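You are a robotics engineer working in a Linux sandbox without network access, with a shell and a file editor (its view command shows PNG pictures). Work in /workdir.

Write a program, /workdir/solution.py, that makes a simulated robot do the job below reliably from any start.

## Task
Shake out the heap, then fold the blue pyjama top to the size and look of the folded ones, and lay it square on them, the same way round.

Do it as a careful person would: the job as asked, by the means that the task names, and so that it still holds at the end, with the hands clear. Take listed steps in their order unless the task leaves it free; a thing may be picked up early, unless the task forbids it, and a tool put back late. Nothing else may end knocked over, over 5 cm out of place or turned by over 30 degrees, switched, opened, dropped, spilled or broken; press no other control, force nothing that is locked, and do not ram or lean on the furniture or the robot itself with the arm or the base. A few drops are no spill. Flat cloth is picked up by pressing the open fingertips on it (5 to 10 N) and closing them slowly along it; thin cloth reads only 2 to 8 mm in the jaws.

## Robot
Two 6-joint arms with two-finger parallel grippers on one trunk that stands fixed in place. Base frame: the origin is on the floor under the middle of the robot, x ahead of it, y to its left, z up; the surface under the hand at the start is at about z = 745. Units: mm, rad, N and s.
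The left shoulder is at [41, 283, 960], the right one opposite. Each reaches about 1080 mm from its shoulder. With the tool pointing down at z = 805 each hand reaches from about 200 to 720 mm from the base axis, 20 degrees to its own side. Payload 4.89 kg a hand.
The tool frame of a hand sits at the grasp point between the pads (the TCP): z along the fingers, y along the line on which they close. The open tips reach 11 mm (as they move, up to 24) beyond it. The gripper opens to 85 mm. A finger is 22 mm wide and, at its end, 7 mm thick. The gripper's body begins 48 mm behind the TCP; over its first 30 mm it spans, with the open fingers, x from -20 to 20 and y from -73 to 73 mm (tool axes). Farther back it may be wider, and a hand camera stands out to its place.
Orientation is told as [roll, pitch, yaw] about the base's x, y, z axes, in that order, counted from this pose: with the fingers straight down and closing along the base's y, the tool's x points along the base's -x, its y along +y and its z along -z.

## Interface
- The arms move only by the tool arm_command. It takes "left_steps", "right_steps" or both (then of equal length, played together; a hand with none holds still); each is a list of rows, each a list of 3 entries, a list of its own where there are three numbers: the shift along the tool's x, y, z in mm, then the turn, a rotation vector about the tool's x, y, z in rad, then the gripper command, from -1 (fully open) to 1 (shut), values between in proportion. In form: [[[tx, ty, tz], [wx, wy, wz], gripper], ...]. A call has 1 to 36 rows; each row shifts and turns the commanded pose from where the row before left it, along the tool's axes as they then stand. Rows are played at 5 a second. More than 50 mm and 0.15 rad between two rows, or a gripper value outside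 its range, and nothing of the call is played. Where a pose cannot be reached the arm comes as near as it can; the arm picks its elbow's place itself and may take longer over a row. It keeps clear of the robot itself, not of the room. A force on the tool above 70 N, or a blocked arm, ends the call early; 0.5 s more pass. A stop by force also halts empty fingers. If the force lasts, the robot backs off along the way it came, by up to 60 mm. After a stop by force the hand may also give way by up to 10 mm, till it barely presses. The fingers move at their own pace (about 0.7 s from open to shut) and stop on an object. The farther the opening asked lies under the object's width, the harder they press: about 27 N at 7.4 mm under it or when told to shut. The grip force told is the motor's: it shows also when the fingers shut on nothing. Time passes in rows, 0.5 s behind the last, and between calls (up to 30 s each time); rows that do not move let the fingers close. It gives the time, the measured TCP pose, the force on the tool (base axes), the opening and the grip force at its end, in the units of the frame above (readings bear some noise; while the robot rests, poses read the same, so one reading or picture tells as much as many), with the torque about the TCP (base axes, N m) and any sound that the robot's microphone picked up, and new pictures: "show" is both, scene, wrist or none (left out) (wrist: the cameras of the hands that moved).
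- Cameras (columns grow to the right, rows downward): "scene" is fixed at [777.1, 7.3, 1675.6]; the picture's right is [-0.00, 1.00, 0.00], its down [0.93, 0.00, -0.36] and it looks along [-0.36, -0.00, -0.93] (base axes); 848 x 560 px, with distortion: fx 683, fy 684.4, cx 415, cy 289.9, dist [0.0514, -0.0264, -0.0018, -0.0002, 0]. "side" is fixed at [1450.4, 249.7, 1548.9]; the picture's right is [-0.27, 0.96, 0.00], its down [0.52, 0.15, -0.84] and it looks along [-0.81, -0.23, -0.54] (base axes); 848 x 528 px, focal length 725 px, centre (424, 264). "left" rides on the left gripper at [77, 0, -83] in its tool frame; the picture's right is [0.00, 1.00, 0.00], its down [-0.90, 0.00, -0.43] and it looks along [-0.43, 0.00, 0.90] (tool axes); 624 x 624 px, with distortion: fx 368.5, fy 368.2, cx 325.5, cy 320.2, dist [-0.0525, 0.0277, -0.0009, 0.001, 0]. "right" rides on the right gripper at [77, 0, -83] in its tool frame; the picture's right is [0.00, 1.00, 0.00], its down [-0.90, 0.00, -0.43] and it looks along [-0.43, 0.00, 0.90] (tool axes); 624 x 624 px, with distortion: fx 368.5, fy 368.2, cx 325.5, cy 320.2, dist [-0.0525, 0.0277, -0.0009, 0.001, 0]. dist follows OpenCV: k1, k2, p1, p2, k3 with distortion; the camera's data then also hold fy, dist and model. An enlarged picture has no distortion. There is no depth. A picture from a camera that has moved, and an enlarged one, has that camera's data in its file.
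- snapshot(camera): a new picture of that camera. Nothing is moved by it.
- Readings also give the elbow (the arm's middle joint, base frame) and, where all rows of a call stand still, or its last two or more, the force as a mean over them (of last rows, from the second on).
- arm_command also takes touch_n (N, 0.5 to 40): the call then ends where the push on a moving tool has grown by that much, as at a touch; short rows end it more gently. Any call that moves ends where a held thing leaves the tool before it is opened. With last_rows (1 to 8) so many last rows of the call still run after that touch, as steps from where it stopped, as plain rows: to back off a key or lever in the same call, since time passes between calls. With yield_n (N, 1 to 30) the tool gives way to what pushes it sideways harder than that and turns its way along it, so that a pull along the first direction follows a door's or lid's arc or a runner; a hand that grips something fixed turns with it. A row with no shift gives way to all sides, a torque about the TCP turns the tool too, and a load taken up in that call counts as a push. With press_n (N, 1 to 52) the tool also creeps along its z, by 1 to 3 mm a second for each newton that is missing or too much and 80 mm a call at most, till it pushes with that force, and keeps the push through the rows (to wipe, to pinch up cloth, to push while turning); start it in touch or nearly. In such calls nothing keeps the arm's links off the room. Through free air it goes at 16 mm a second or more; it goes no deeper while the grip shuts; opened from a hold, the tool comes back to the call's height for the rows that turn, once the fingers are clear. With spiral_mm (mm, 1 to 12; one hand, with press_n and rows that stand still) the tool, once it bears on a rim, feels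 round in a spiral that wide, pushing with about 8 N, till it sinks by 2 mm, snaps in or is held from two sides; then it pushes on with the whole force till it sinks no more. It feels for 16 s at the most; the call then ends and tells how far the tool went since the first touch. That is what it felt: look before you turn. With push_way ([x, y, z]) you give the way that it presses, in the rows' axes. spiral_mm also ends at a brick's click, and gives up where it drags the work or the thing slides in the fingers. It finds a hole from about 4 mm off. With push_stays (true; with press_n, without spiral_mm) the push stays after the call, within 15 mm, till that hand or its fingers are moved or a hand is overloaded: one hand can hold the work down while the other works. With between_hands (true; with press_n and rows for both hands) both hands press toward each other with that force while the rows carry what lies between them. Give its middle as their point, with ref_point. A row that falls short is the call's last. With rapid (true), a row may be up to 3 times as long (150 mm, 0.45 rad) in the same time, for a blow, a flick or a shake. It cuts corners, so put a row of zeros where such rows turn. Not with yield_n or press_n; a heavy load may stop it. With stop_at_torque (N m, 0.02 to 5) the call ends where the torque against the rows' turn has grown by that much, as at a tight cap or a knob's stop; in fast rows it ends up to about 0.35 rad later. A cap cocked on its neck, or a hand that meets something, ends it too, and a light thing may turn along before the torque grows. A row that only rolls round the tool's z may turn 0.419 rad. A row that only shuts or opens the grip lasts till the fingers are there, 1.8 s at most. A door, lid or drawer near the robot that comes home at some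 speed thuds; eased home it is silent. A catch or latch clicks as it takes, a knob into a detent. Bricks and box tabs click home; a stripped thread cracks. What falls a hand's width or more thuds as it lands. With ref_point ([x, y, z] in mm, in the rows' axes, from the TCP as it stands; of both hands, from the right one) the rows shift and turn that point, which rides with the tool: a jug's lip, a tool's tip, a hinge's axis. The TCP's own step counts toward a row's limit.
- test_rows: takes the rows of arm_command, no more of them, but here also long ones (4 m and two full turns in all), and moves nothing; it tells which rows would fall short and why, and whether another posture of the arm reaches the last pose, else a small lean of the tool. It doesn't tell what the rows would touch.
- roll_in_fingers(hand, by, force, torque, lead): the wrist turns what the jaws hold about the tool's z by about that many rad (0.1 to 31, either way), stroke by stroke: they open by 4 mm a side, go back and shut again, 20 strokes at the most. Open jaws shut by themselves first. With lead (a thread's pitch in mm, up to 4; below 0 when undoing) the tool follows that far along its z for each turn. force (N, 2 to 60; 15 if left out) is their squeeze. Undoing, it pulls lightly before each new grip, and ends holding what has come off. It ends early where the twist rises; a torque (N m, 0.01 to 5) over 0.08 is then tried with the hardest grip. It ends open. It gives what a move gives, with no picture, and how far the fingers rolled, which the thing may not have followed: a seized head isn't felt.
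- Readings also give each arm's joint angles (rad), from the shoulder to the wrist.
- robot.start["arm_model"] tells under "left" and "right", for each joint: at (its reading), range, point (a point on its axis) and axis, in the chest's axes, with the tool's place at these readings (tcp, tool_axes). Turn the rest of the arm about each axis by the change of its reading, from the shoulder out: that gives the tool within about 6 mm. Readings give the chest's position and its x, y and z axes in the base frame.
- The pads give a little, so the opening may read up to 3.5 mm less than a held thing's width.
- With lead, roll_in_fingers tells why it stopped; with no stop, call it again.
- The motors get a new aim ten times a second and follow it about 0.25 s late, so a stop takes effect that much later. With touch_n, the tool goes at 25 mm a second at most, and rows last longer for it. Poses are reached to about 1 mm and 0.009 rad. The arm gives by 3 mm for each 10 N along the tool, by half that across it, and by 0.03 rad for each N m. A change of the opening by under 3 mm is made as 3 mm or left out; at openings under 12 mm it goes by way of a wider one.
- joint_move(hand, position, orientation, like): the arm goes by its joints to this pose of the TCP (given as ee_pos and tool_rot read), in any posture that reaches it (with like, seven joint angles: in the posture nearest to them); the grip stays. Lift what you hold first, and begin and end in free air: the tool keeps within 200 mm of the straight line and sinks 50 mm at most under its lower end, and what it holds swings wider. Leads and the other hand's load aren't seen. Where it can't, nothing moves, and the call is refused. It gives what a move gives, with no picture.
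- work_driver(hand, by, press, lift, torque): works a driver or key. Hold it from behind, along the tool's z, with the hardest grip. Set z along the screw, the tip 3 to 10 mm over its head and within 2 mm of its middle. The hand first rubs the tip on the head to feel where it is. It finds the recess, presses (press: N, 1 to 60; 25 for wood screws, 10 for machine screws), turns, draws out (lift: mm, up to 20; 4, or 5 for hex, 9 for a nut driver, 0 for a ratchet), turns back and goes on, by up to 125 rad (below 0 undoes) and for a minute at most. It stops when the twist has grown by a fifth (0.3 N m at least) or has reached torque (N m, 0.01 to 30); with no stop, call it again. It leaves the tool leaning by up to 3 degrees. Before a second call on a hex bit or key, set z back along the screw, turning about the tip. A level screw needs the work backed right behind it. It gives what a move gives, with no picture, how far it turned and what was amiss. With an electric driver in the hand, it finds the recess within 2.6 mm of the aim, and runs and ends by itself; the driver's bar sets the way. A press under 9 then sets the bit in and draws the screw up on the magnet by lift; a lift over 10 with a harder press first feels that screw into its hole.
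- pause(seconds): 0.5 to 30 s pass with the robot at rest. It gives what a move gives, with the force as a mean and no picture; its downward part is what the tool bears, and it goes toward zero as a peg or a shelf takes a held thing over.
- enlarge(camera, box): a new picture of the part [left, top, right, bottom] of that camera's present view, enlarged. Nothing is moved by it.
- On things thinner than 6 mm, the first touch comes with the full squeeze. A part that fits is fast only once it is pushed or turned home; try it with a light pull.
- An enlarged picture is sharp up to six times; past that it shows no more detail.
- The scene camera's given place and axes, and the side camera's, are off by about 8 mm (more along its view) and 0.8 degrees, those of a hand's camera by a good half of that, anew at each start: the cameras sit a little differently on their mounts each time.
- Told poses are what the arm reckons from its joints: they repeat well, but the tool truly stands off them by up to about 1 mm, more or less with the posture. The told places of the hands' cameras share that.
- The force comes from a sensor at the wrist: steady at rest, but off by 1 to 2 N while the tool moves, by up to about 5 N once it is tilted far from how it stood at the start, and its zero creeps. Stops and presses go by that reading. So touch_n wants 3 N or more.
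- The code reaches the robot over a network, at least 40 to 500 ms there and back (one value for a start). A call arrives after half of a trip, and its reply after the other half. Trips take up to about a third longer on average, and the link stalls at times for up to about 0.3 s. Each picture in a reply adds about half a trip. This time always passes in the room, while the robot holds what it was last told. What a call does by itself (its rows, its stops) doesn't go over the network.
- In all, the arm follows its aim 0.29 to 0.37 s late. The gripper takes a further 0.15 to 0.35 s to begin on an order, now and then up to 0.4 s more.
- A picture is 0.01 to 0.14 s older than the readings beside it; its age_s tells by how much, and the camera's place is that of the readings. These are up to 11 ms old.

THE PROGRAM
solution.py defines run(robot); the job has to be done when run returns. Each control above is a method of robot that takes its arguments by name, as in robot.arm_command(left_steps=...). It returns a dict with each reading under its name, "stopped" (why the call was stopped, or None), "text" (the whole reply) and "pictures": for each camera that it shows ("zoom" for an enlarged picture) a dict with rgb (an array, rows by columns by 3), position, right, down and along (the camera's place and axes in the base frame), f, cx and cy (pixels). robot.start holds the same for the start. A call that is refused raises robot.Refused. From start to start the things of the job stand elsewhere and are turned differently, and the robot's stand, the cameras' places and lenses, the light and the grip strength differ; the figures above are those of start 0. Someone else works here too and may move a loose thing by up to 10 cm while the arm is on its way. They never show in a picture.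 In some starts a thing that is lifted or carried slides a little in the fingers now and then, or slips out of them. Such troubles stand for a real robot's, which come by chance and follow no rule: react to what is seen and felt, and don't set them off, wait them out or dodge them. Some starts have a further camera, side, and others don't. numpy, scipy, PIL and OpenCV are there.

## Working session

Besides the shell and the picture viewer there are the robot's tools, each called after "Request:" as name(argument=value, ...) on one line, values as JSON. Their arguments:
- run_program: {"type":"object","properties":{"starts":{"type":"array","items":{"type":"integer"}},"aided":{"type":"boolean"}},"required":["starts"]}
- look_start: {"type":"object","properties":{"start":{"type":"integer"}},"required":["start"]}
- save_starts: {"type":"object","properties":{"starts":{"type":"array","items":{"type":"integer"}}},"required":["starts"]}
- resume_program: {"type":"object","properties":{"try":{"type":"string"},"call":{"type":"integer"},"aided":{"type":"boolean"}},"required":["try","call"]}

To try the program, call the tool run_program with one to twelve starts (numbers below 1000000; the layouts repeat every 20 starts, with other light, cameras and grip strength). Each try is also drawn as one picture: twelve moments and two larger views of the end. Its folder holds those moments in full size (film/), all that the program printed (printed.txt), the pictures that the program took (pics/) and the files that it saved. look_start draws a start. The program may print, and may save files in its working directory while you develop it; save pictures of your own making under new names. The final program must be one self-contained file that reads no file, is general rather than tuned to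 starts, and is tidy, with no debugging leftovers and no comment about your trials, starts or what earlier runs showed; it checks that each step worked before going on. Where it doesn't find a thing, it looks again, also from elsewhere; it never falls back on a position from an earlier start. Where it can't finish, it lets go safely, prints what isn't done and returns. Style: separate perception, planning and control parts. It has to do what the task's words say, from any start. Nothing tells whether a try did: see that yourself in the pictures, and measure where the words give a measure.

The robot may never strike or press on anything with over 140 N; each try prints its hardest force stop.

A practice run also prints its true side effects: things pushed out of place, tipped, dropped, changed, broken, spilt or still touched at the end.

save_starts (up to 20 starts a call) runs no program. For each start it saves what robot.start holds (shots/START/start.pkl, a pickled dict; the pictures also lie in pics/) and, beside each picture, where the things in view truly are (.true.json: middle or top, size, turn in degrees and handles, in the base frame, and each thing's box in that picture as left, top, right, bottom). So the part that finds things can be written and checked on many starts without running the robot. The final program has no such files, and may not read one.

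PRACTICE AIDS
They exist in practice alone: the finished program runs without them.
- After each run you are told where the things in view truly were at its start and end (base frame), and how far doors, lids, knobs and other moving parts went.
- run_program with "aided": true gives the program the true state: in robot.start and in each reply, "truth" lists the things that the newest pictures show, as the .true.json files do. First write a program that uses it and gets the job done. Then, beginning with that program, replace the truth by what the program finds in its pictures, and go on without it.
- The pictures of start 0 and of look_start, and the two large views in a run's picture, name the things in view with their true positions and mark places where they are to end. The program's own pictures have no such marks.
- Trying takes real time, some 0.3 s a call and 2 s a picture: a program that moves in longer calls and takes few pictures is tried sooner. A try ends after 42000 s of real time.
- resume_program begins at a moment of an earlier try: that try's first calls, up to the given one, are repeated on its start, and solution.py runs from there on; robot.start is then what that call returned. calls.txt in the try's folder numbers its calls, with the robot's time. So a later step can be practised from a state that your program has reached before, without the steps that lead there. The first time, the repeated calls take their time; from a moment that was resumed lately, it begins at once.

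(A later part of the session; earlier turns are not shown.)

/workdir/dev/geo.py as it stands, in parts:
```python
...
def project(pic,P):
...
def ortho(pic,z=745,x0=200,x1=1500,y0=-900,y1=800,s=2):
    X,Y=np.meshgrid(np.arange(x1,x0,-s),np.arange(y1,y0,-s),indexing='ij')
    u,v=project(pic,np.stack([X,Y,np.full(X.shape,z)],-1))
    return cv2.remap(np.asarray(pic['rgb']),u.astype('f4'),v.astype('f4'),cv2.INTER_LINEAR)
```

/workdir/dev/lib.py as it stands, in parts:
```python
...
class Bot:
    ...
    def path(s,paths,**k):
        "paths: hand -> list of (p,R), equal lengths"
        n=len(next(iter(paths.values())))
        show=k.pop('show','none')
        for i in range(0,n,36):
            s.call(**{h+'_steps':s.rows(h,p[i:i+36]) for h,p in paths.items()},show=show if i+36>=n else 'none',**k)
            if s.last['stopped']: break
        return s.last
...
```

```bash
cd /workdir; for k in 42 0 20 62; do echo == $k; grep -E "pinched|STOP|short|^L " runs/007_start$k/printed.txt | cut -c1-220; done; cat dev/fake.py; pip list 2>/dev/null
```

```text
== 42
  pinched t 6.1 real 170 l: [592.4, 211.3, 1098.8] F[0.6, 0.0, 0.7] w85.1 f0.1 r: [712.7, -295.8, 772.4] F[1.5, 0.2, 6.7] w3.9 f29.2
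  pinched t 12.8 real 497 l: [755.1, -132.4, 773.2] F[0.7, -1.5, 7.5] w5.3 f29.2 r: [712.2, -355.9, 808.9] F[0.6, 0.2, -0.3] w3.6 f28.8
  pinched t 30.1 real 1024 l: [952.6, 163.6, 772.0] F[1.1, -1.9, 7.0] w3.1 f28.8 r: [980.7, -113.8, 772.9] F[-1.0, 2.4, 7.3] w3.1 f28.4
L 235.28705871764387 W 298.50963133540597
  pinched t 53.3 real 2066 l: [679.5, 226.6, 773.3] F[0.9, -0.7, 8.0] w4.8 f28.8 r: [790.4, 71.7, 772.5] F[-0.2, 1.2, 6.7] w3.6 f28.6
  pinched t 80.1 real 2766 l: [745.4, -5.4, 775.3] F[3.7, -2.3, 7.8] w5.9 f7.2 r: [867.1, -76.4, 776.5] F[-4.6, 2.7, 6.5] w7.6 f18.1
  short right 9 [868.6 -55.2 848.3] [862. -49. 851.] []
  pinched t 98.9 real 3341 l: [685.0, -83.7, 771.9] F[2.5, -0.2, 8.3] w5.3 f28.9 r: [826.1, -164.5, 771.9] F[-2.0, -0.4, 9.6] w0.8 f28.9
== 0
  pinched t 8.9 real 417 l: [515.3, 219.9, 1122.1] F[-0.1, -0.2, -0.1] w85.2 f0.0 r: [718.5, -296.3, 777.5] F[0.2, 0.6, 7.0] w4.4 f8.0
  pinched t 16.4 real 671 l: [717.1, -159.3, 772.0] F[-0.9, 0.3, 6.3] w2.4 f27.2 r: [717.6, -356.3, 815.0] F[0.1, 0.1, -0.1] w4.0 f7.0
  pinched t 32.7 real 1247 l: [988.0, 104.5, 774.0] F[-1.1, -2.0, 7.2] w3.6 f26.5 r: [1003.4, -169.0, 772.4] F[-1.2, 1.2, 6.6] w3.6 f26.1
L 387.60095459118776 W 277.85247884444004
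  pinched t 62.1 real 2312 l: [740.0, 73.8, 771.7] F[-1.0, 0.3, 7.0] w4.0 f27.0 r: [456.1, -109.2, 771.3] F[-1.0, -0.6, 5.8] w0.0 f18.7
  pinched t 85.1 real 2660 l: [636.8, 225.8, 772.1] F[-0.6, 0.0, 7.5] w3.2 f26.6 r: [360.0, 31.8, 797.5] F[0.2, -0.3, 0.7] w0.0 f21.0
  pinched t 108.3 real 3151 l: [523.7, 126.0, 812.1] F[-0.6, 1.3, 7.4] w0.0 f20.6 r: [602.4, 5.1, 812.4] F[-1.5, -1.2, 6.9] w3.6 f3.2
== 20
  pinched t 6.7 real 343 l: [508.7, 235.4, 1100.0] F[0.3, 0.0, 0.0] w85.2 f0.0 r: [719.4, -296.4, 778.1] F[-0.3, 0.7, 6.4] w3.6 f26.5
  pinched t 14.4 real 631 l: [715.5, -160.3, 770.5] F[-1.4, -0.6, 7.3] w3.6 f27.1 r: [717.8, -356.0, 814.9] F[0.2, 0.7, -0.1] w3.2 f27.4
  pinched t 33.9 real 1494 l: [988.5, 112.3, 772.1] F[0.0, -2.2, 6.4] w3.2 f27.0 r: [1000.6, -150.2, 774.1] F[0.0, 2.6, 6.3] w6.5 f10.0
L 266.9068189462382 W 236.23081932719955
  pinched t 60.6 real 2439 l: [902.2, 149.0, 771.7] F[0.5, -1.5, 7.8] w6.0 f11.0 r: [773.6, 74.0, 771.8] F[1.5, 1.2, 6.1] w4.8 f6.8
  short left 78 [908.4 100.9 813.7] [921.  34. 775.] ['left hand out of reach, approached as far as the arm can: row 4 (row 4: the arm would meet the other arm; short by 16.0 mm and 0.07 rad)']
  short left 11 [ 633.2  144.1 1224.4] [ 640.  150. 1230.] []
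  short right 11 [ 648.3 -145.2 1234.8] [ 640. -150. 1230.] []
  pinched t 80.0 real 2771 l: [747.1, -128.1, 771.0] F[2.0, 0.1, 6.7] w4.8 f8.3 r: [958.5, -204.6, 772.2] F[-0.1, 1.9, 7.2] w4.1 f8.8
  short right 189 [ 949.8 -150.3  843.8] [919.  23. 775.] ['right hand out of reach, approached as far as the arm can: row 5 (row 5: the arm would meet the other arm; short by 25.0 mm and 0.052 rad)']
  pinched t 99.2 real 3249 l: [965.1, 81.9, 772.3] F[0.2, -2.4, 7.4] w4.1 f26.1 r: [988.2, -62.7, 775.1] F[0.3, 1.3, 6.7] w4.4 f5.1
== 62
  pinched t 6.0 real 207 l: [522.5, 202.3, 1057.6] F[-0.1, -0.1, -0.3] w85.1 f0.0 r: [712.3, -296.1, 772.0] F[-0.6, 0.0, 6.7] w3.6 f42.9
  pinched t 13.9 real 540 l: [754.7, -132.9, 772.8] F[-1.5, -0.1, 6.6] w5.0 f42.4 r: [711.9, -356.0, 808.1] F[-0.3, -0.1, -0.1] w3.6 f42.9
  pinched t 28.5 real 989 l: [963.3, 172.3, 772.1] F[-0.1, -4.0, 7.5] w3.3 f42.8 r: [963.0, -102.2, 772.2] F[-0.1, 2.3, 7.8] w3.3 f43.4
  short left 7 [ 852.2  137.6 1213.1] [ 850.  139. 1220.] []
  short right 6 [ 852.1 -136.9 1214.3] [ 850. -139. 1220.] []
L 294.3114846552883 W 242.42524621004307
  pinched t 56.6 real 2226 l: [715.4, 255.7, 773.2] F[-1.1, 0.9, 5.6] w3.6 f43.2 r: [856.2, 63.8, 772.4] F[-1.6, -3.2, 8.4] w3.3 f13.2
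  short left 438 [ 996.1 -113.5 1097.6] [731.  29. 779.] ['left hand out of reach, approached as far as the arm can: row 14 (row 14: joint 3 at its end (1 is at the shoulder); short by 7.0 mm and 0.017 rad)']
  short right 447 [ 884.1 -332.8 1097.3] [ 606. -187.  779.] ['left hand out of reach, approached as far as the arm can: row 14 (row 14: joint 3 at its end (1 is at the shoulder); short by 7.0 mm and 0.017 rad)']
  pinched t 77.5 real 2523 l: [888.7, -63.9, 770.8] F[-2.1, -0.4, 5.5] w0.0 f32.2 r: [766.3, -276.8, 768.6] F[-0.8, -0.1, 5.4] w0.0 f32.4
  pinched t 96.0 real 2581 l: [729.3, -28.1, 768.9] F[-1.3, 0.2, 6.3] w0.0 f34.7 r: [853.0, -101.4, 768.8] F[-1.2, -0.2, 5.5] w0.0 f35.3
  pinched t 114.3 real 2640 l: [668.5, -109.7, 768.9] F[-1.0, 0.4, 5.0] w0.0 f34.5 r: [812.0, -192.3, 769.9] F[0.7, -0.2, 0.4] w0.0 f25.1
"kinematic stand-in for the robot: catches program errors and rows out of limits"
import sys,os,pickle,json,numpy as np,copy
sys.path.insert(0,'/workdir/dev')
import lib
from lib import Rot
class Fake:
    class Refused(Exception): pass
    def __init__(s,k):
        s.start=pickle.load(open(f'/workdir/shots/{k%20}/start.pkl','rb')); s.start['truth']=json.load(open(f'/workdir/shots/{k%20}/pics/000_side.true.json'))['things']
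        if os.environ.get('STATE'):
            tr=s.start['truth']; s.start=pickle.load(open(os.environ['STATE'].replace('#',str(k)),'rb')); s.start['truth']=s.start['truth'][:1]+tr[1:]
        s.st=dict(s.start); s.n=0
    def arm_command(s,left_steps=None,right_steps=None,rapid=False,**k):
        s.st=dict(s.st); s.n+=1
        if left_steps and right_steps: assert len(left_steps)==len(right_steps)
        for h,rows in(('left',left_steps),('right',right_steps)):
            if not rows: continue
            assert 1<=len(rows)<=36
            p=np.array(s.st[h+'_ee_pos']); R=lib.rpy2R(s.st[h+'_tool_rot']); worst=0
            for t,w,g in rows:
                f=3 if rapid else 1
                assert np.linalg.norm(t)<=50*f and np.linalg.norm(w)<=.15*f and -1<=g<=1,(t,w,g)
                p=p+R@t; R=R@Rot.from_rotvec(w).as_matrix(); worst=max(worst,lib.stretch_of(h,p,R))
            if worst>814: print('   !! reach',h,round(worst),p.round())
            s.st[h+'_ee_pos']=p.round(1).tolist(); s.st[h+'_tool_rot']=lib.R2rpy(R).tolist()
        s.st['time_s']=round(s.st['time_s']+.2*len(left_steps or right_steps)+.75,1)
        if os.environ.get('QUICK') and s.n>=6:
            s.st['truth']=[dict(s.st['truth'][0],own_corners=[[990,150,747],[990,-150,747],[0,0,0],[0,0,0]])]+s.st['truth'][1:]
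        if os.environ.get('FLAT') and s.n>=int(os.environ.get('AT',3)):
            s.st['truth']=[dict(s.st['truth'][0],**eval(os.environ['FLAT']))]+s.st['truth'][1:]
        return s.st
    def snapshot(s,camera): return dict(s.st,pictures={camera:s.st['pictures']['left']})
    def enlarge(s,camera,box): return {'pictures':{'zoom':s.st['pictures'][camera]}}
if __name__=='__main__':
    for k in map(int,sys.argv[1:]):
        os.makedirs(f'/tmp/f_start{k}',exist_ok=True); os.chdir(f'/tmp/f_start{k}')
        g={}; exec(open('/workdir/solution.py').read(),g); r=Fake(k); g['run'](r); os.system('rm -f *.pkl'); print('== end',k,r.st['time_s'],r.n)
```

```bash
cd /workdir; python3 - <<'E'
import json,numpy as np,pickle
for k in range(20):
    import glob
    th={}
    for f in glob.glob(f'shots/{k}/pics/*.true.json'):
        for t in json.load(open(f))['things']: th[t['name']]=t
    p=[t for t in th.values() if 'yaw' in t]; p=max(p,key=lambda t:t['centre'][2]); h=[t for t in th.values() if t['name'].startswith('blue')]
    x,y=p['centre'][:2]
    print(k,'pile',(x,y),'uv',round((x-y)/2**.5),round((x+y)/2**.5),'d',round(p['yaw']-90),'heap',h and h[0]['centre'],h and h[0]['lies_open'],h and h[0]['top_z'])
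s=pickle.load(open('shots/0/start.pkl','rb')); print(s['arm_model']['left'])
E
grep -h -i -m6 "row" runs/002_start0/printed.txt | cut -c1-400; cat dev/e1.py | cut -c1-250; for k in 0 1 2 3 5 7; do ls runs/004_start$k/*.pkl | xargs -n1 basename | tr '\n' ' '; echo; done
```

```text
0 pile (511.0, 32.0) uv 339 384 d 36 heap [728.0, -218.0, 777.0] 0.2 853.0
1 pile (573.0, -43.0) uv 436 375 d 30 heap [743.0, -206.0, 777.0] 0.21 853.0
2 pile (536.0, 20.0) uv 365 393 d 50 heap [743.0, -206.0, 777.0] 0.21 853.0
3 pile (586.0, -16.0) uv 426 403 d 54 heap [727.0, -224.0, 777.0] 0.2 855.0
4 pile (535.0, -78.0) uv 433 323 d 39 heap [707.0, -241.0, 777.0] 0.21 853.0
5 pile (589.0, -40.0) uv 445 388 d 42 heap [779.0, -236.0, 777.0] 0.19 855.0
6 pile (550.0, 9.0) uv 383 395 d 32 heap [743.0, -206.0, 777.0] 0.21 853.0
7 pile (558.0, 36.0) uv 369 420 d 55 heap [728.0, -218.0, 777.0] 0.2 853.0
8 pile (557.0, -18.0) uv 407 381 d 49 heap [728.0, -289.0, 777.0] 0.2 853.0
9 pile (497.0, 20.0) uv 337 366 d 41 heap [727.0, -224.0, 777.0] 0.2 855.0
10 pile (430.0, -59.0) uv 346 262 d 41 heap [672.0, -277.0, 777.0] 0.21 853.0
11 pile (551.0, -16.0) uv 401 378 d 60 heap [708.0, -236.0, 777.0] 0.19 855.0
12 pile (581.0, -12.0) uv 419 402 d 48 heap [778.0, -241.0, 777.0] 0.21 853.0
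13 pile (528.0, -106.0) uv 448 298 d 48 heap [707.0, -312.0, 777.0] 0.21 853.0
14 pile (518.0, 31.0) uv 344 388 d 49 heap [743.0, -206.0, 777.0] 0.21 853.0
15 pile (564.0, -19.0) uv 412 385 d 42 heap [728.0, -218.0, 777.0] 0.2 853.0
16 pile (599.0, -48.0) uv 457 390 d 32 heap [778.0, -242.0, 777.0] 0.21 853.0
17 pile (551.0, 29.0) uv 369 410 d 21 heap [743.0, -200.0, 777.0] 0.19 855.0
18 pile (589.0, -30.0) uv 438 395 d 49 heap [814.0, -271.0, 777.0] 0.19 855.0
19 pile (497.0, -83.0) uv 410 293 d 63 heap [657.0, -294.0, 777.0] 0.2 855.0
{'at': [0.14155, -0.02862, 0.0, 1.6523, 1.62351, 1.5708, 0.14242], 'range': [[-2.96706, 2.96706], [-1.65806, 1.95477], [0.0, 0.0], [0.03491, 2.86234], [-1.15192, 4.76475], [-2.96706, 2.96706], [-3.05433, 3.05433]], 'point': [[60.0, 420.0, 0.0], [40.5, 283.4, 0.0], [40.5, 283.4, 0.0], [47.0, 414.8, 424.8], [434.5, 359.6, 404.1], [416.6, 233.8, 404.1], [515.6, 219.7, 304.1]], 'axis': [[0.0, 0.0, -1.0], [0.1411, 0.99, 0.0], [0.0, 0.0, 0.0], [0.1411, 0.99, 0.0], [-0.1411, -0.99, 0.0], [0.99, -0.1411, -0.0001], [0.0001, 0.0, 1.0]], 'slides': [False, False, False, False, False, False, False], 'tcp': [515.6, 219.7, 162.1], 'tool_axes': [[-1.0, -0.0008, 0.0001], [-0.0008, 1.0, 0.0], [-0.0001, 0.0, -1.0]]}
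(880, 0, 765) every row is in reach
(860, 0, 765) every row is in reach
(970, -420, 765) every row is in reach
(980, 0, 765) every row is in reach
(980, 0, 765) every row is in reach
(800, -100, 1400) right hand would fall short: row 1 (row 1: joint 3 at its end (1 is at the shoulder); short by 156.0 mm and 0.0 rad; no clear posture reaches the last pose from here)
def run(robot):
    b=Bot(robot)
    print(os.getcwd(), robot.start['truth'])
    t=top(robot.start['truth']); c=np.array(t['centre'])
    # reach checks
    for h,tg,R in [('right',(880,0,765),down()),('right',(860,0,765),down()),('right',(970,-420,765),down()),('right',(980,0,765),down(0,30,27)),('left',(980,0,765),down(0,30,-27)),('right',(800,-100,1400),down()),('right',(800,0,1500),down(0,60,20))
        r=robot.test_rows(**{h+'_steps':b.rows(h,[(np.array(tg,float),R)])})
        print(tg,r['text'])
    b.move(right=((c[0],c[1],900),down()),show='wrist'); b.info('above')
    b.move(right=((c[0],c[1],800),down()),step=20); b.info('in')
    b.setgrip(right=1,n=5); b.info('shut'); print(b.last['text'])
    b.move(right=((c[0],c[1],1000),down())); b.info('up')
    b.move(right=((800,-150,1330),down()),left=((550,300,1100),down(-60,45,-60)),hold=5,show='both'); b.info('hang')
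    print(b.last['truth']); print(b.last['text'])
    b.snap('side')
flat.pkl zleft.pkl zright.pkl 
diag.pkl lay0.pkl lay1.pkl zleft.pkl zright.pkl 
flat.pkl zleft.pkl zright.pkl 
diag.pkl lay0.pkl lay1.pkl zleft.pkl zright.pkl 
diag.pkl lay0.pkl lay1.pkl zleft.pkl zright.pkl 
flat.pkl zleft.pkl zright.pkl 
```

```bash
cd /workdir; cat dev/e3.py | cut -c1-220 | sed -n 1,68p; python3 - <<'E'
import pickle,sys,cv2,numpy as np
sys.path.insert(0,'dev'); from geo import *
ims=[]
def o(r):
    a=[ortho(r['pictures'][h],750,520,1200,-500,400,1.5) for h in ('left','right')]
    return a[1]
for k,ns in [(0,['flat']),(2,['flat']),(7,['flat']),(1,['diag','lay0','lay1']),(3,['diag','lay0','lay1']),(5,['diag','lay0','lay1'])]:
    for n in ns:
        r=pickle.load(open(f'runs/004_start{k}/{n}.pkl','rb')); im=np.ascontiguousarray(o(r)[:,:,::-1]); cv2.putText(im,f'{k} {n}',(5,20),0,.7,(0,0,255),2); ims.append(im)
cv2.imwrite('/tmp/m.png',np.vstack([np.hstack(ims[i:i+3]) for i in range(0,12,3)]))
E
```

```text
def pose_at(h,xy,close_az):
    "closing direction azimuth; tilt only if needed"
    yaw=(close_az-90+90)%180-90
    p=np.r_[xy[:2],TZ+24]
    if stretch_of(h,p,down(yaw))<805: return down(yaw)
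    return fit(h,p,radial(h,p),805)[1]
def drag_lay(b,h,length):
    s=SG[h]
    b.move(step=49,turn=.145,**{h:fit(h,(840,-s*100,TZ+length+30),radial(h,(840,0)))})
    b.move(step=45,turn=.145,**{h:[fit(h,(840,s*(-100+d*0.95),max(TZ+60,TZ+length+30-d)),radial(h,(840,0))) for d in np.linspace(0,length*0.95,5)[1:]]}); b.info('  laid')
def run(robot):
    b=Bot(robot); k=startno()
    t=top(robot.start['truth']); oc=np.array(t['own_corners']); c=np.array(t['centre'])
    def inward(p,c,d): v=(c-p)[:2]; return p[:2]+v/np.linalg.norm(v)*d, np.degrees(np.arctan2(v[1],v[0]))
    if k in (0,7,2):
        # both sleeve ends at once
        L,Rr=(oc[2],oc[3]) if oc[2][1]>oc[3][1] else (oc[3],oc[2])
        print(L,Rr)
        par={0:dict(opening=40,n=4),7:dict(opening=30,n=6,jig=0.5),2:dict(opening=40,n=1)}[k]
        pl,al=inward(L,c,15); pr,ar=inward(Rr,c,15)
        pinch(b,{'right':(pr,pose_at('right',pr,90))},**par)
        b.move(right=(b.pos('right')+[0,-60,40],None)); t=tell(b,'one'); oc=np.array(t['own_corners'])
        L=oc[2] if oc[2][1]>oc[3][1] else oc[3]
        pl,al=inward(L,np.array(t['centre']),15)
        pinch(b,{'left':(pl,pose_at('left',pl,60))},**par)
        b.move(step=49,turn=.145,left=fit('left',(820,100,1000),0),right=fit('right',(820,-260,1000),0)); b.info('lift')
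        b.move(step=49,turn=.145,left=fit('left',(850,200,1280),0,780),right=fit('right',(850,-200,1280),0,780)); b.info('lift'); tell(b,'hang')
        for i in range(14):
            b.move(left=(b.pos('left')+[0,12,0],None),right=(b.pos('right')+[0,-12,0],None),hold=1); b.info('  stretch')
            f=b.last['right_ft_force'][1]-b.last['left_ft_force'][1]
            if i==0: f0=f
            if f-f0>5: break
        tell(b,'taut',('side','left'))
        shake(b,('left','right'),(0,0,-100)); tell(b,'shaken')
        yl,yr=b.pos('left')[1]-6,b.pos('right')[1]+6
        b.move(step=45,turn=.145,left=[fit('left',(x,yl,z),0) for x,z in[(1020,1230),(1040,1130),(780,TZ+45)]],right=[fit('right',(x,yr,z),0) for x,z in[(1020,1230),(1040,1130),(780,TZ+45)]]); b.info('laid'); tell(b,'lai
        release(b,('left','right')); survey(b,'flat')
        for h in('left','right'): pickle.dump(robot.enlarge(camera=h,box=[112,40,512,440])['pictures']['zoom'],open('z'+h+'.pkl','wb'))
        return
    # lowest point route
    h,o='right','left'
    if k==3:
        b.move(step=49,right=[((c[0],c[1],900),down()),((c[0],c[1],830),down())]); b.setgrip(right=1); b.info('shut')
    else:
        P=oc[np.argmax(np.linalg.norm((oc-c)[:,:2],axis=1))]; p,a=inward(P,c,15)
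        pinch(b,{h:(p,pose_at(h,p,a+90))},opening=40,n=3)
    for it in range(3):
        b.move(step=49,turn=.145,**{h:[fit(h,b.pos(h)+[0,0,150],radial(h,b.pos(h))),fit(h,(830,0,1430),radial(h,(840,0)),790)]}); b.info('hang'); t=tell(b,'hang')
        shake(b,(h,),(0,0,-120) if k!=5 else (0,SG[h]*100,0)); t=tell(b,'shaken')
        oc=np.array(t['own_corners']); i=int(np.argmin(oc[:,2])); length=b.pos(h)[2]-oc[i,2]
        drag_lay(b,h,length)
        t=survey(b,f'lay{it}',(o,)); oc=np.array(t['own_corners']); p,a=inward(oc[i],b.pos(h),18)
        if it==0: release(b,(h,)); b.move(step=49,**{h:((600,SG[h]*400,1100),down())})
        pinch(b,{o:(p,pose_at(o,p,a+90))},opening=40,n=3)
        if it==1: break
        h,o=o,h
    d=np.linalg.norm((b.pos('left')-b.pos('right'))[:2])/2; print('half span',d)
    b.move(step=49,turn=.145,left=fit('left',(850,d,1200),0,780),right=fit('right',(850,-d,1200),0,780)); b.info('lift'); tell(b,'hang')
    for i in range(8):
        b.move(left=(b.pos('left')+[0,12,0],None),right=(b.pos('right')+[0,-12,0],None),hold=1); b.info('  stretch')
        f=b.last['right_ft_force'][1]-b.last['left_ft_force'][1]
        if i==0: f0=f
        if f-f0>5: break
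    shake(b,('left','right'),(0,0,-100)); tell(b,'shaken')
    yl,yr=b.pos('left')[1]-6,b.pos('right')[1]+6
    b.move(step=45,turn=.145,left=[fit('left',(x,yl,z),0) for x,z in[(1020,1130),(1040,1050),(790,TZ+45)]],right=[fit('right',(x,yr,z),0) for x,z in[(1020,1130),(1040,1050),(790,TZ+45)]]); b.info('laid'); tell(b,'laid')
    release(b,('left','right')); survey(b,'diag')
    for h in('left','right'): pickle.dump(robot.enlarge(camera=h,box=[112,40,512,440])['pictures']['zoom'],open('z'+h+'.pkl','wb'))Traceback (most recent call last):
  File "<stdin>", line 9, in <module>
  File "<stdin>", line 5, in o
KeyError: 'right'
```

View /tmp/m.png

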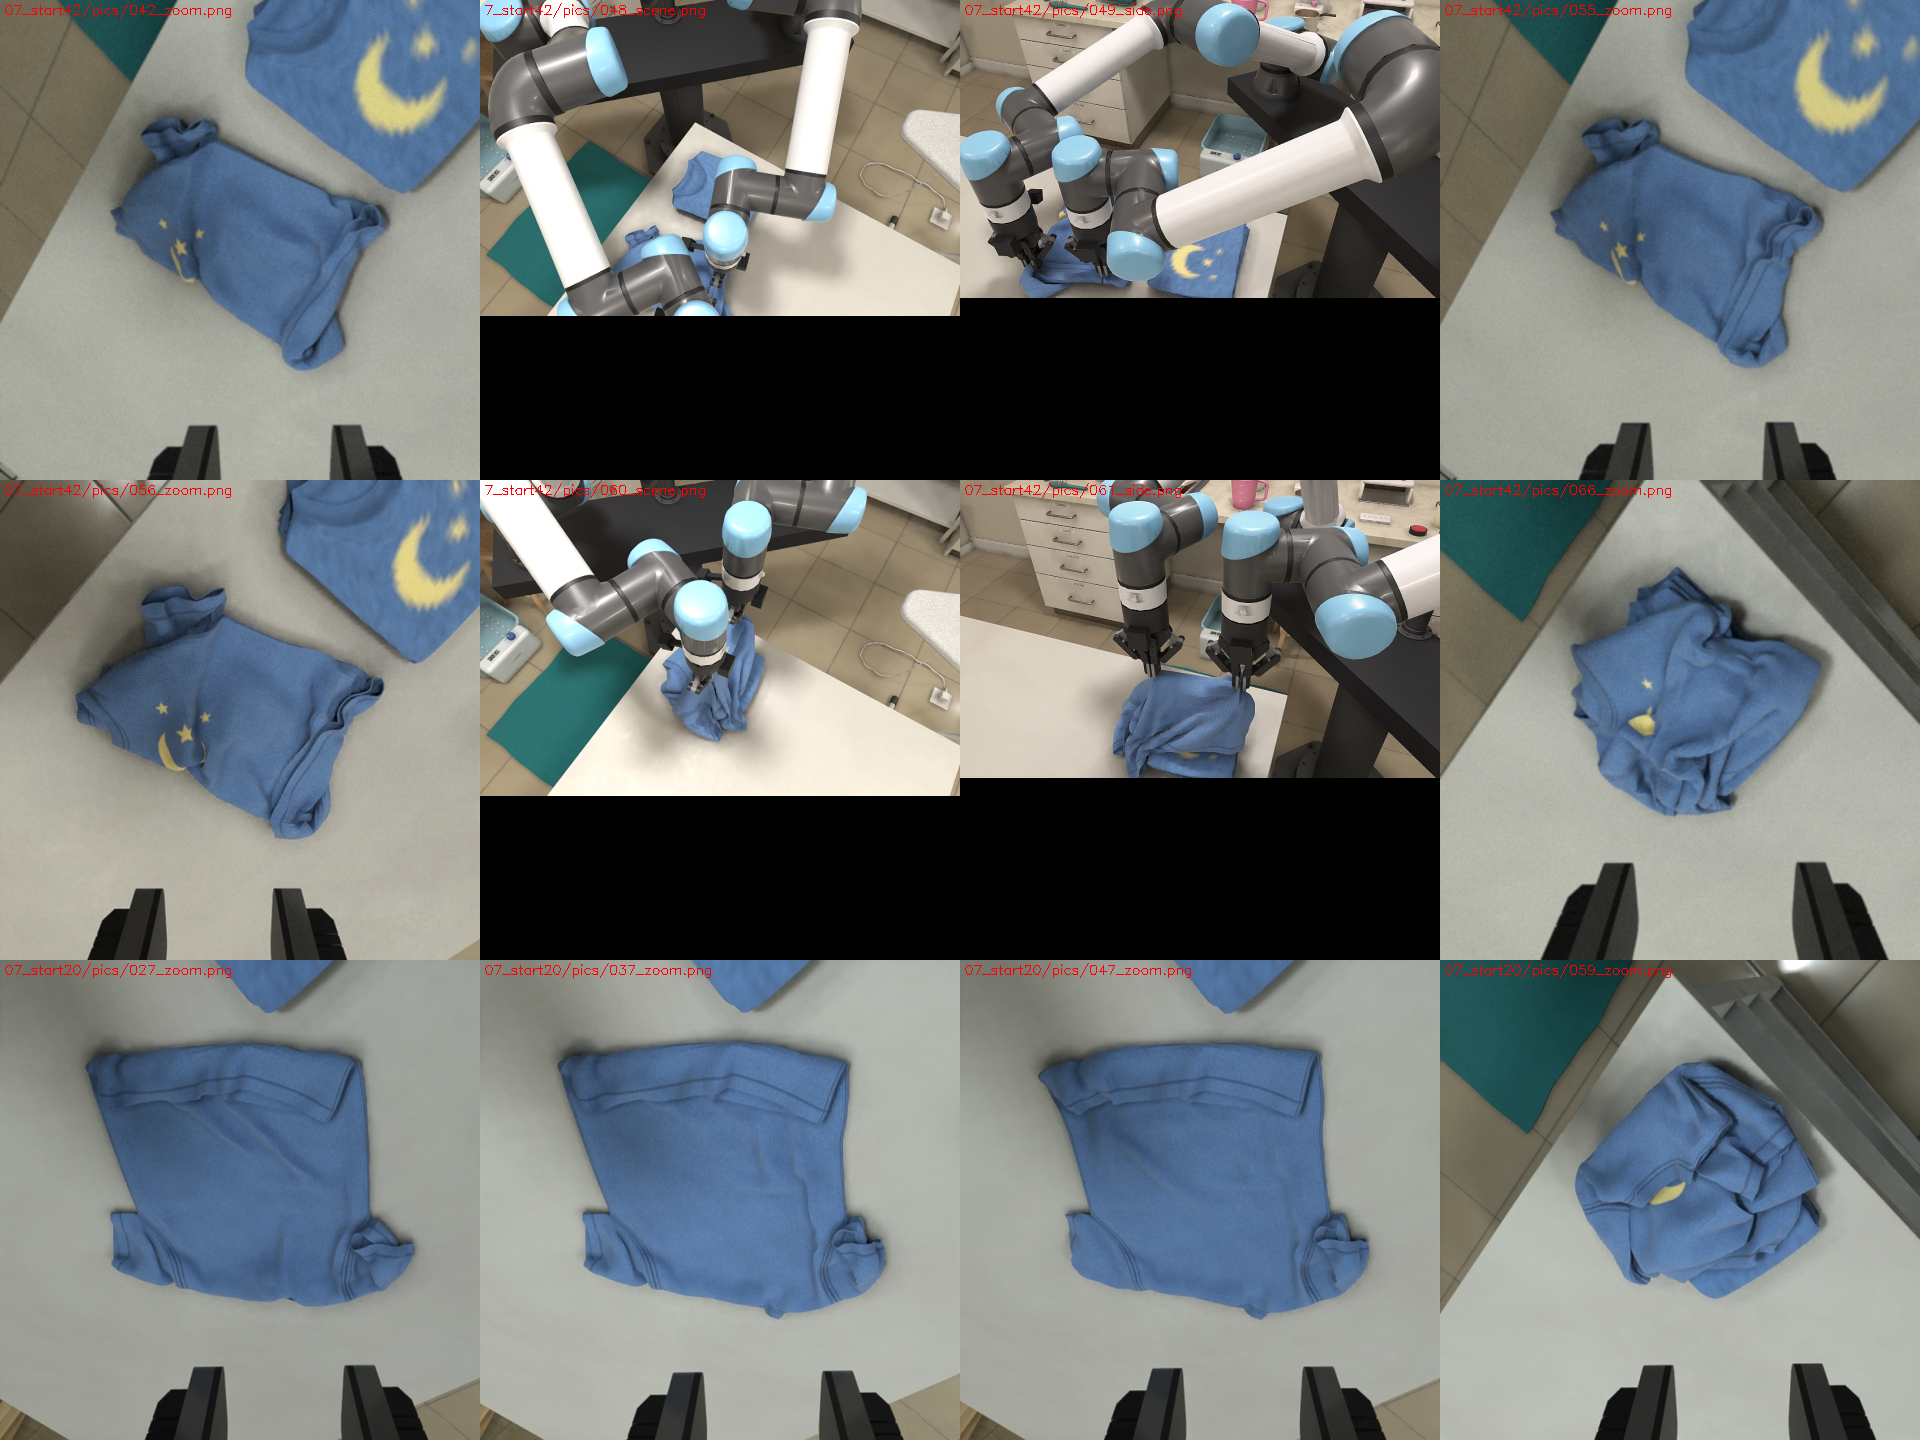

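```bash
cd /workdir; python3 - <<'E'
import pickle,sys,cv2,numpy as np
sys.path.insert(0,'dev'); from geo import *
ims=[]
def o(r):
    p=r['pictures']; p=p.get('right',p.get('left'))
    return ortho(p,750,560,1160,-420,330,1.6)
L=[(f'runs/004_start{k}/{n}.pkl',f'{k} {n}') for k,ns in [(0,['flat']),(2,['flat']),(7,['flat']),(1,['lay0','lay1','diag']),(3,['lay0','lay1','diag']),(5,['lay0','lay1','diag'])] for n in ns]
for f,n in L:
    r=pickle.load(open(f,'rb')); im=np.ascontiguousarray(o(r)[:,:,::-1]); cv2.putText(im,n,(5,20),0,.7,(0,0,255),2); ims.append(im)
for k in (0,1,3,5):
    r=pickle.load(open(f'runs/003_start{k}/s1.pkl','rb')); 
    p=r['pictures']['right'] if 'pictures' in r else r
    im=np.ascontiguousarray(ortho(p,770,590,890,-410,-35,.8)[:,:,::-1]); ims.append(cv2.resize(im,ims[0].shape[1::-1]))
cv2.imwrite('/tmp/m3.png',np.vstack([np.hstack(ims[i:i+4]) for i in range(0,16,4)]))
E
```

```text
(no output)
```

View /tmp/m3.png

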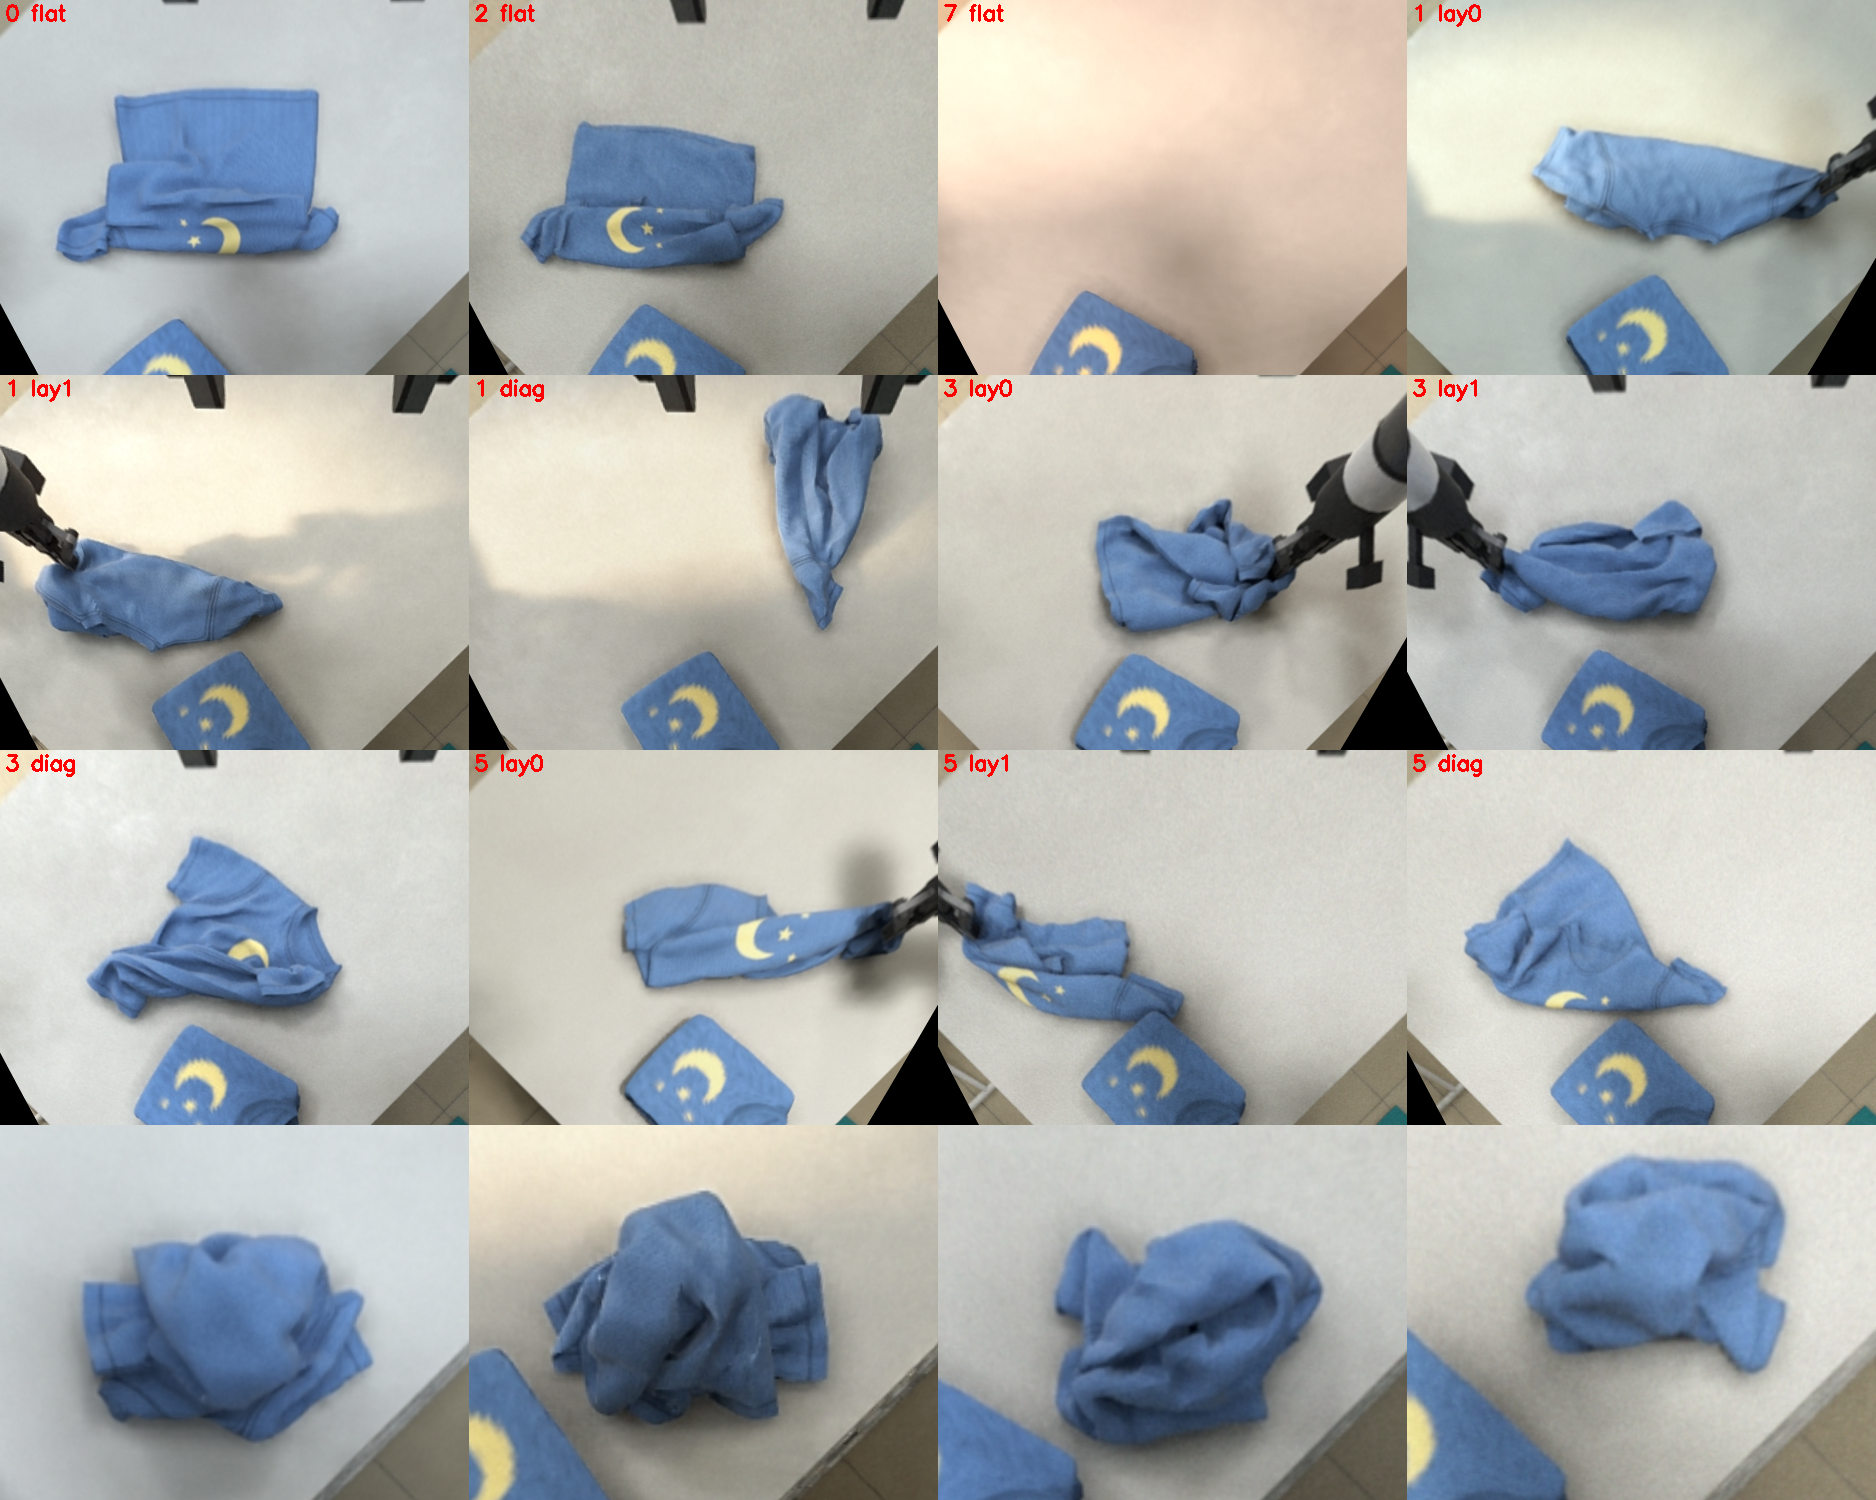

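```bash
cd /workdir; python3 - <<'E'
import pickle,sys,cv2,numpy as np
sys.path.insert(0,'dev'); from geo import *
def view(pic,o,a,z,w=270,up=60,dn=420,s=.6):
    a=np.array(a,float); a/=np.linalg.norm(a); n=np.array([a[1],-a[0]])
    Y,X=np.meshgrid(np.arange(up,-dn,-s),np.arange(-w,w,s),indexing='ij')
    P=o+Y[...,None]*a+X[...,None]*n
    u,v=project(pic,np.dstack([P,np.full(X.shape,z)]))
    im=np.ascontiguousarray(cv2.remap(pic['rgb'],u.astype('f4'),v.astype('f4'),1)[:,:,::-1])
    for y in range(50,-dn,-50):
        for x in range(-250,w,50): cv2.drawMarker(im,(int((x+w)/s),int((up-y)/s)),(0,0,255),0,7 if x or y else 20)
    return im
r=pickle.load(open('runs/007_start0/flat.pkl','rb')); t=r['truth'][0]; oc=np.array(t['own_corners'])[:,:2]; nk=np.array(t['neck'][:2])
a=view(r['zoom']['left'],nk,nk-(oc[0]+oc[1])/2,785)
r=pickle.load(open('runs/003_start0/s1.pkl','rb')); p=[x for x in r['truth'] if 'yaw' in x]; p=max(p,key=lambda t:t['centre'][2]); print(p)
az=np.radians(p['yaw']+90); d=np.array([np.cos(az),np.sin(az)])
b=view(r['pictures']['left'],np.array(p['centre'][:2])+d*114.5,d,786,w=150)
cv2.imwrite('/tmp/m.png',np.hstack([a,b]))
E
sed -n 1,12p runs/007_start20/calls.txt | cut -c1-300
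```

```text
1 2.4 s arm_command
2 6.7 s arm_command
3 8.0 s arm_command
4 8.2 s snapshot
5 11.9 s arm_command
6 14.4 s arm_command
7 17.1 s arm_command
8 21.2 s arm_command
9 23.0 s arm_command
10 24.5 s arm_command
11 24.6 s snapshot
12 27.2 s arm_commandTraceback (most recent call last):
  File "<stdin>", line 14, in <module>
ValueError: max() iterable argument is empty
```

View /tmp/m.png

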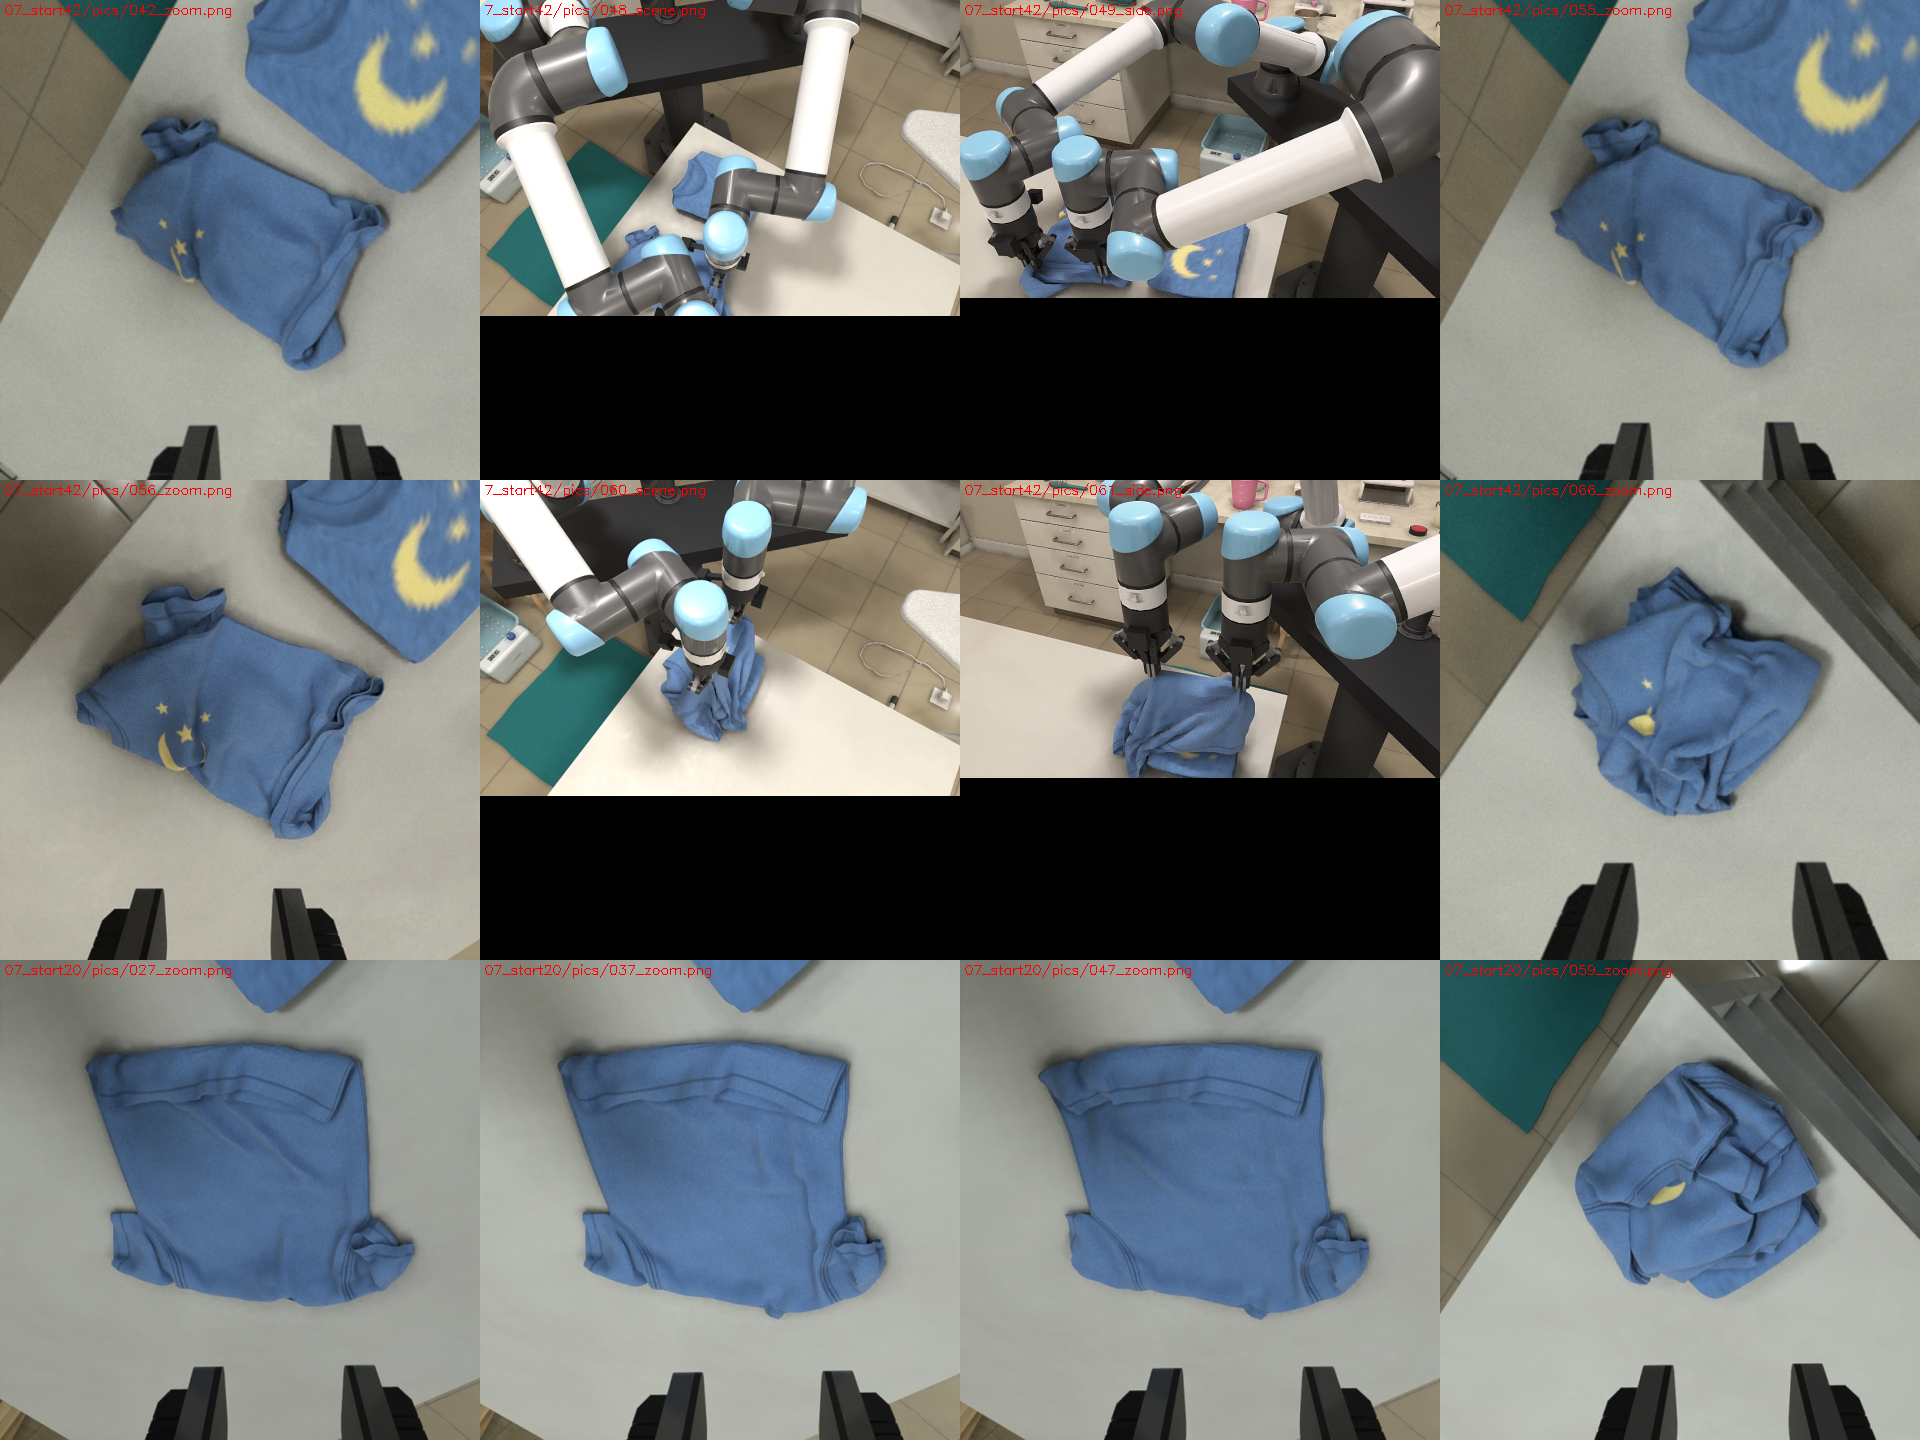

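```bash
cd /workdir; rm /tmp/m.png; cat > dev/view.py <<'E'
import pickle,sys,cv2,numpy as np
sys.path.insert(0,'/workdir/dev'); from geo import *
def view(pic,o,a,z,w=270,up=60,dn=420,s=.6,marks=True):
    a=np.array(a,float)[:2]; a/=np.linalg.norm(a); n=np.array([a[1],-a[0]])
    Y,X=np.meshgrid(np.arange(up,-dn,-s),np.arange(-w,w,s),indexing='ij')
    P=np.array(o)[:2]+Y[...,None]*a+X[...,None]*n
    u,v=project(pic,np.dstack([P,np.full(X.shape,z)]))
    im=np.ascontiguousarray(cv2.remap(np.asarray(pic['rgb']),u.astype('f4'),v.astype('f4'),1)[:,:,::-1])
    if marks:
      for y in range(500,-int(dn),-50):
        for x in range(-500,int(w),50): cv2.drawMarker(im,(int((x+w)/s),int((up-y)/s)),(0,0,255),0,5 if x or y else 20)
    return im
E
python3 - <<'E'
import sys; sys.path.insert(0,'dev'); from view import *
r=pickle.load(open('runs/007_start0/flat.pkl','rb')); t=r['truth'][0]; oc=np.array(t['own_corners'])[:,:2]; nk=np.array(t['neck'][:2])
a=view(r['zoom']['left'],nk,nk-(oc[0]+oc[1])/2,785)
r=pickle.load(open('runs/003_start0/s1.pkl','rb'))
az=np.radians(216); d=np.array([np.cos(az),np.sin(az)])
b=view(r['pictures']['left'],np.array([511,32])+d*114.5,d,786,w=150)
cv2.imwrite('/tmp/m.png',np.hstack([a,b])); print('ok')
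E
```

```text
ok
```

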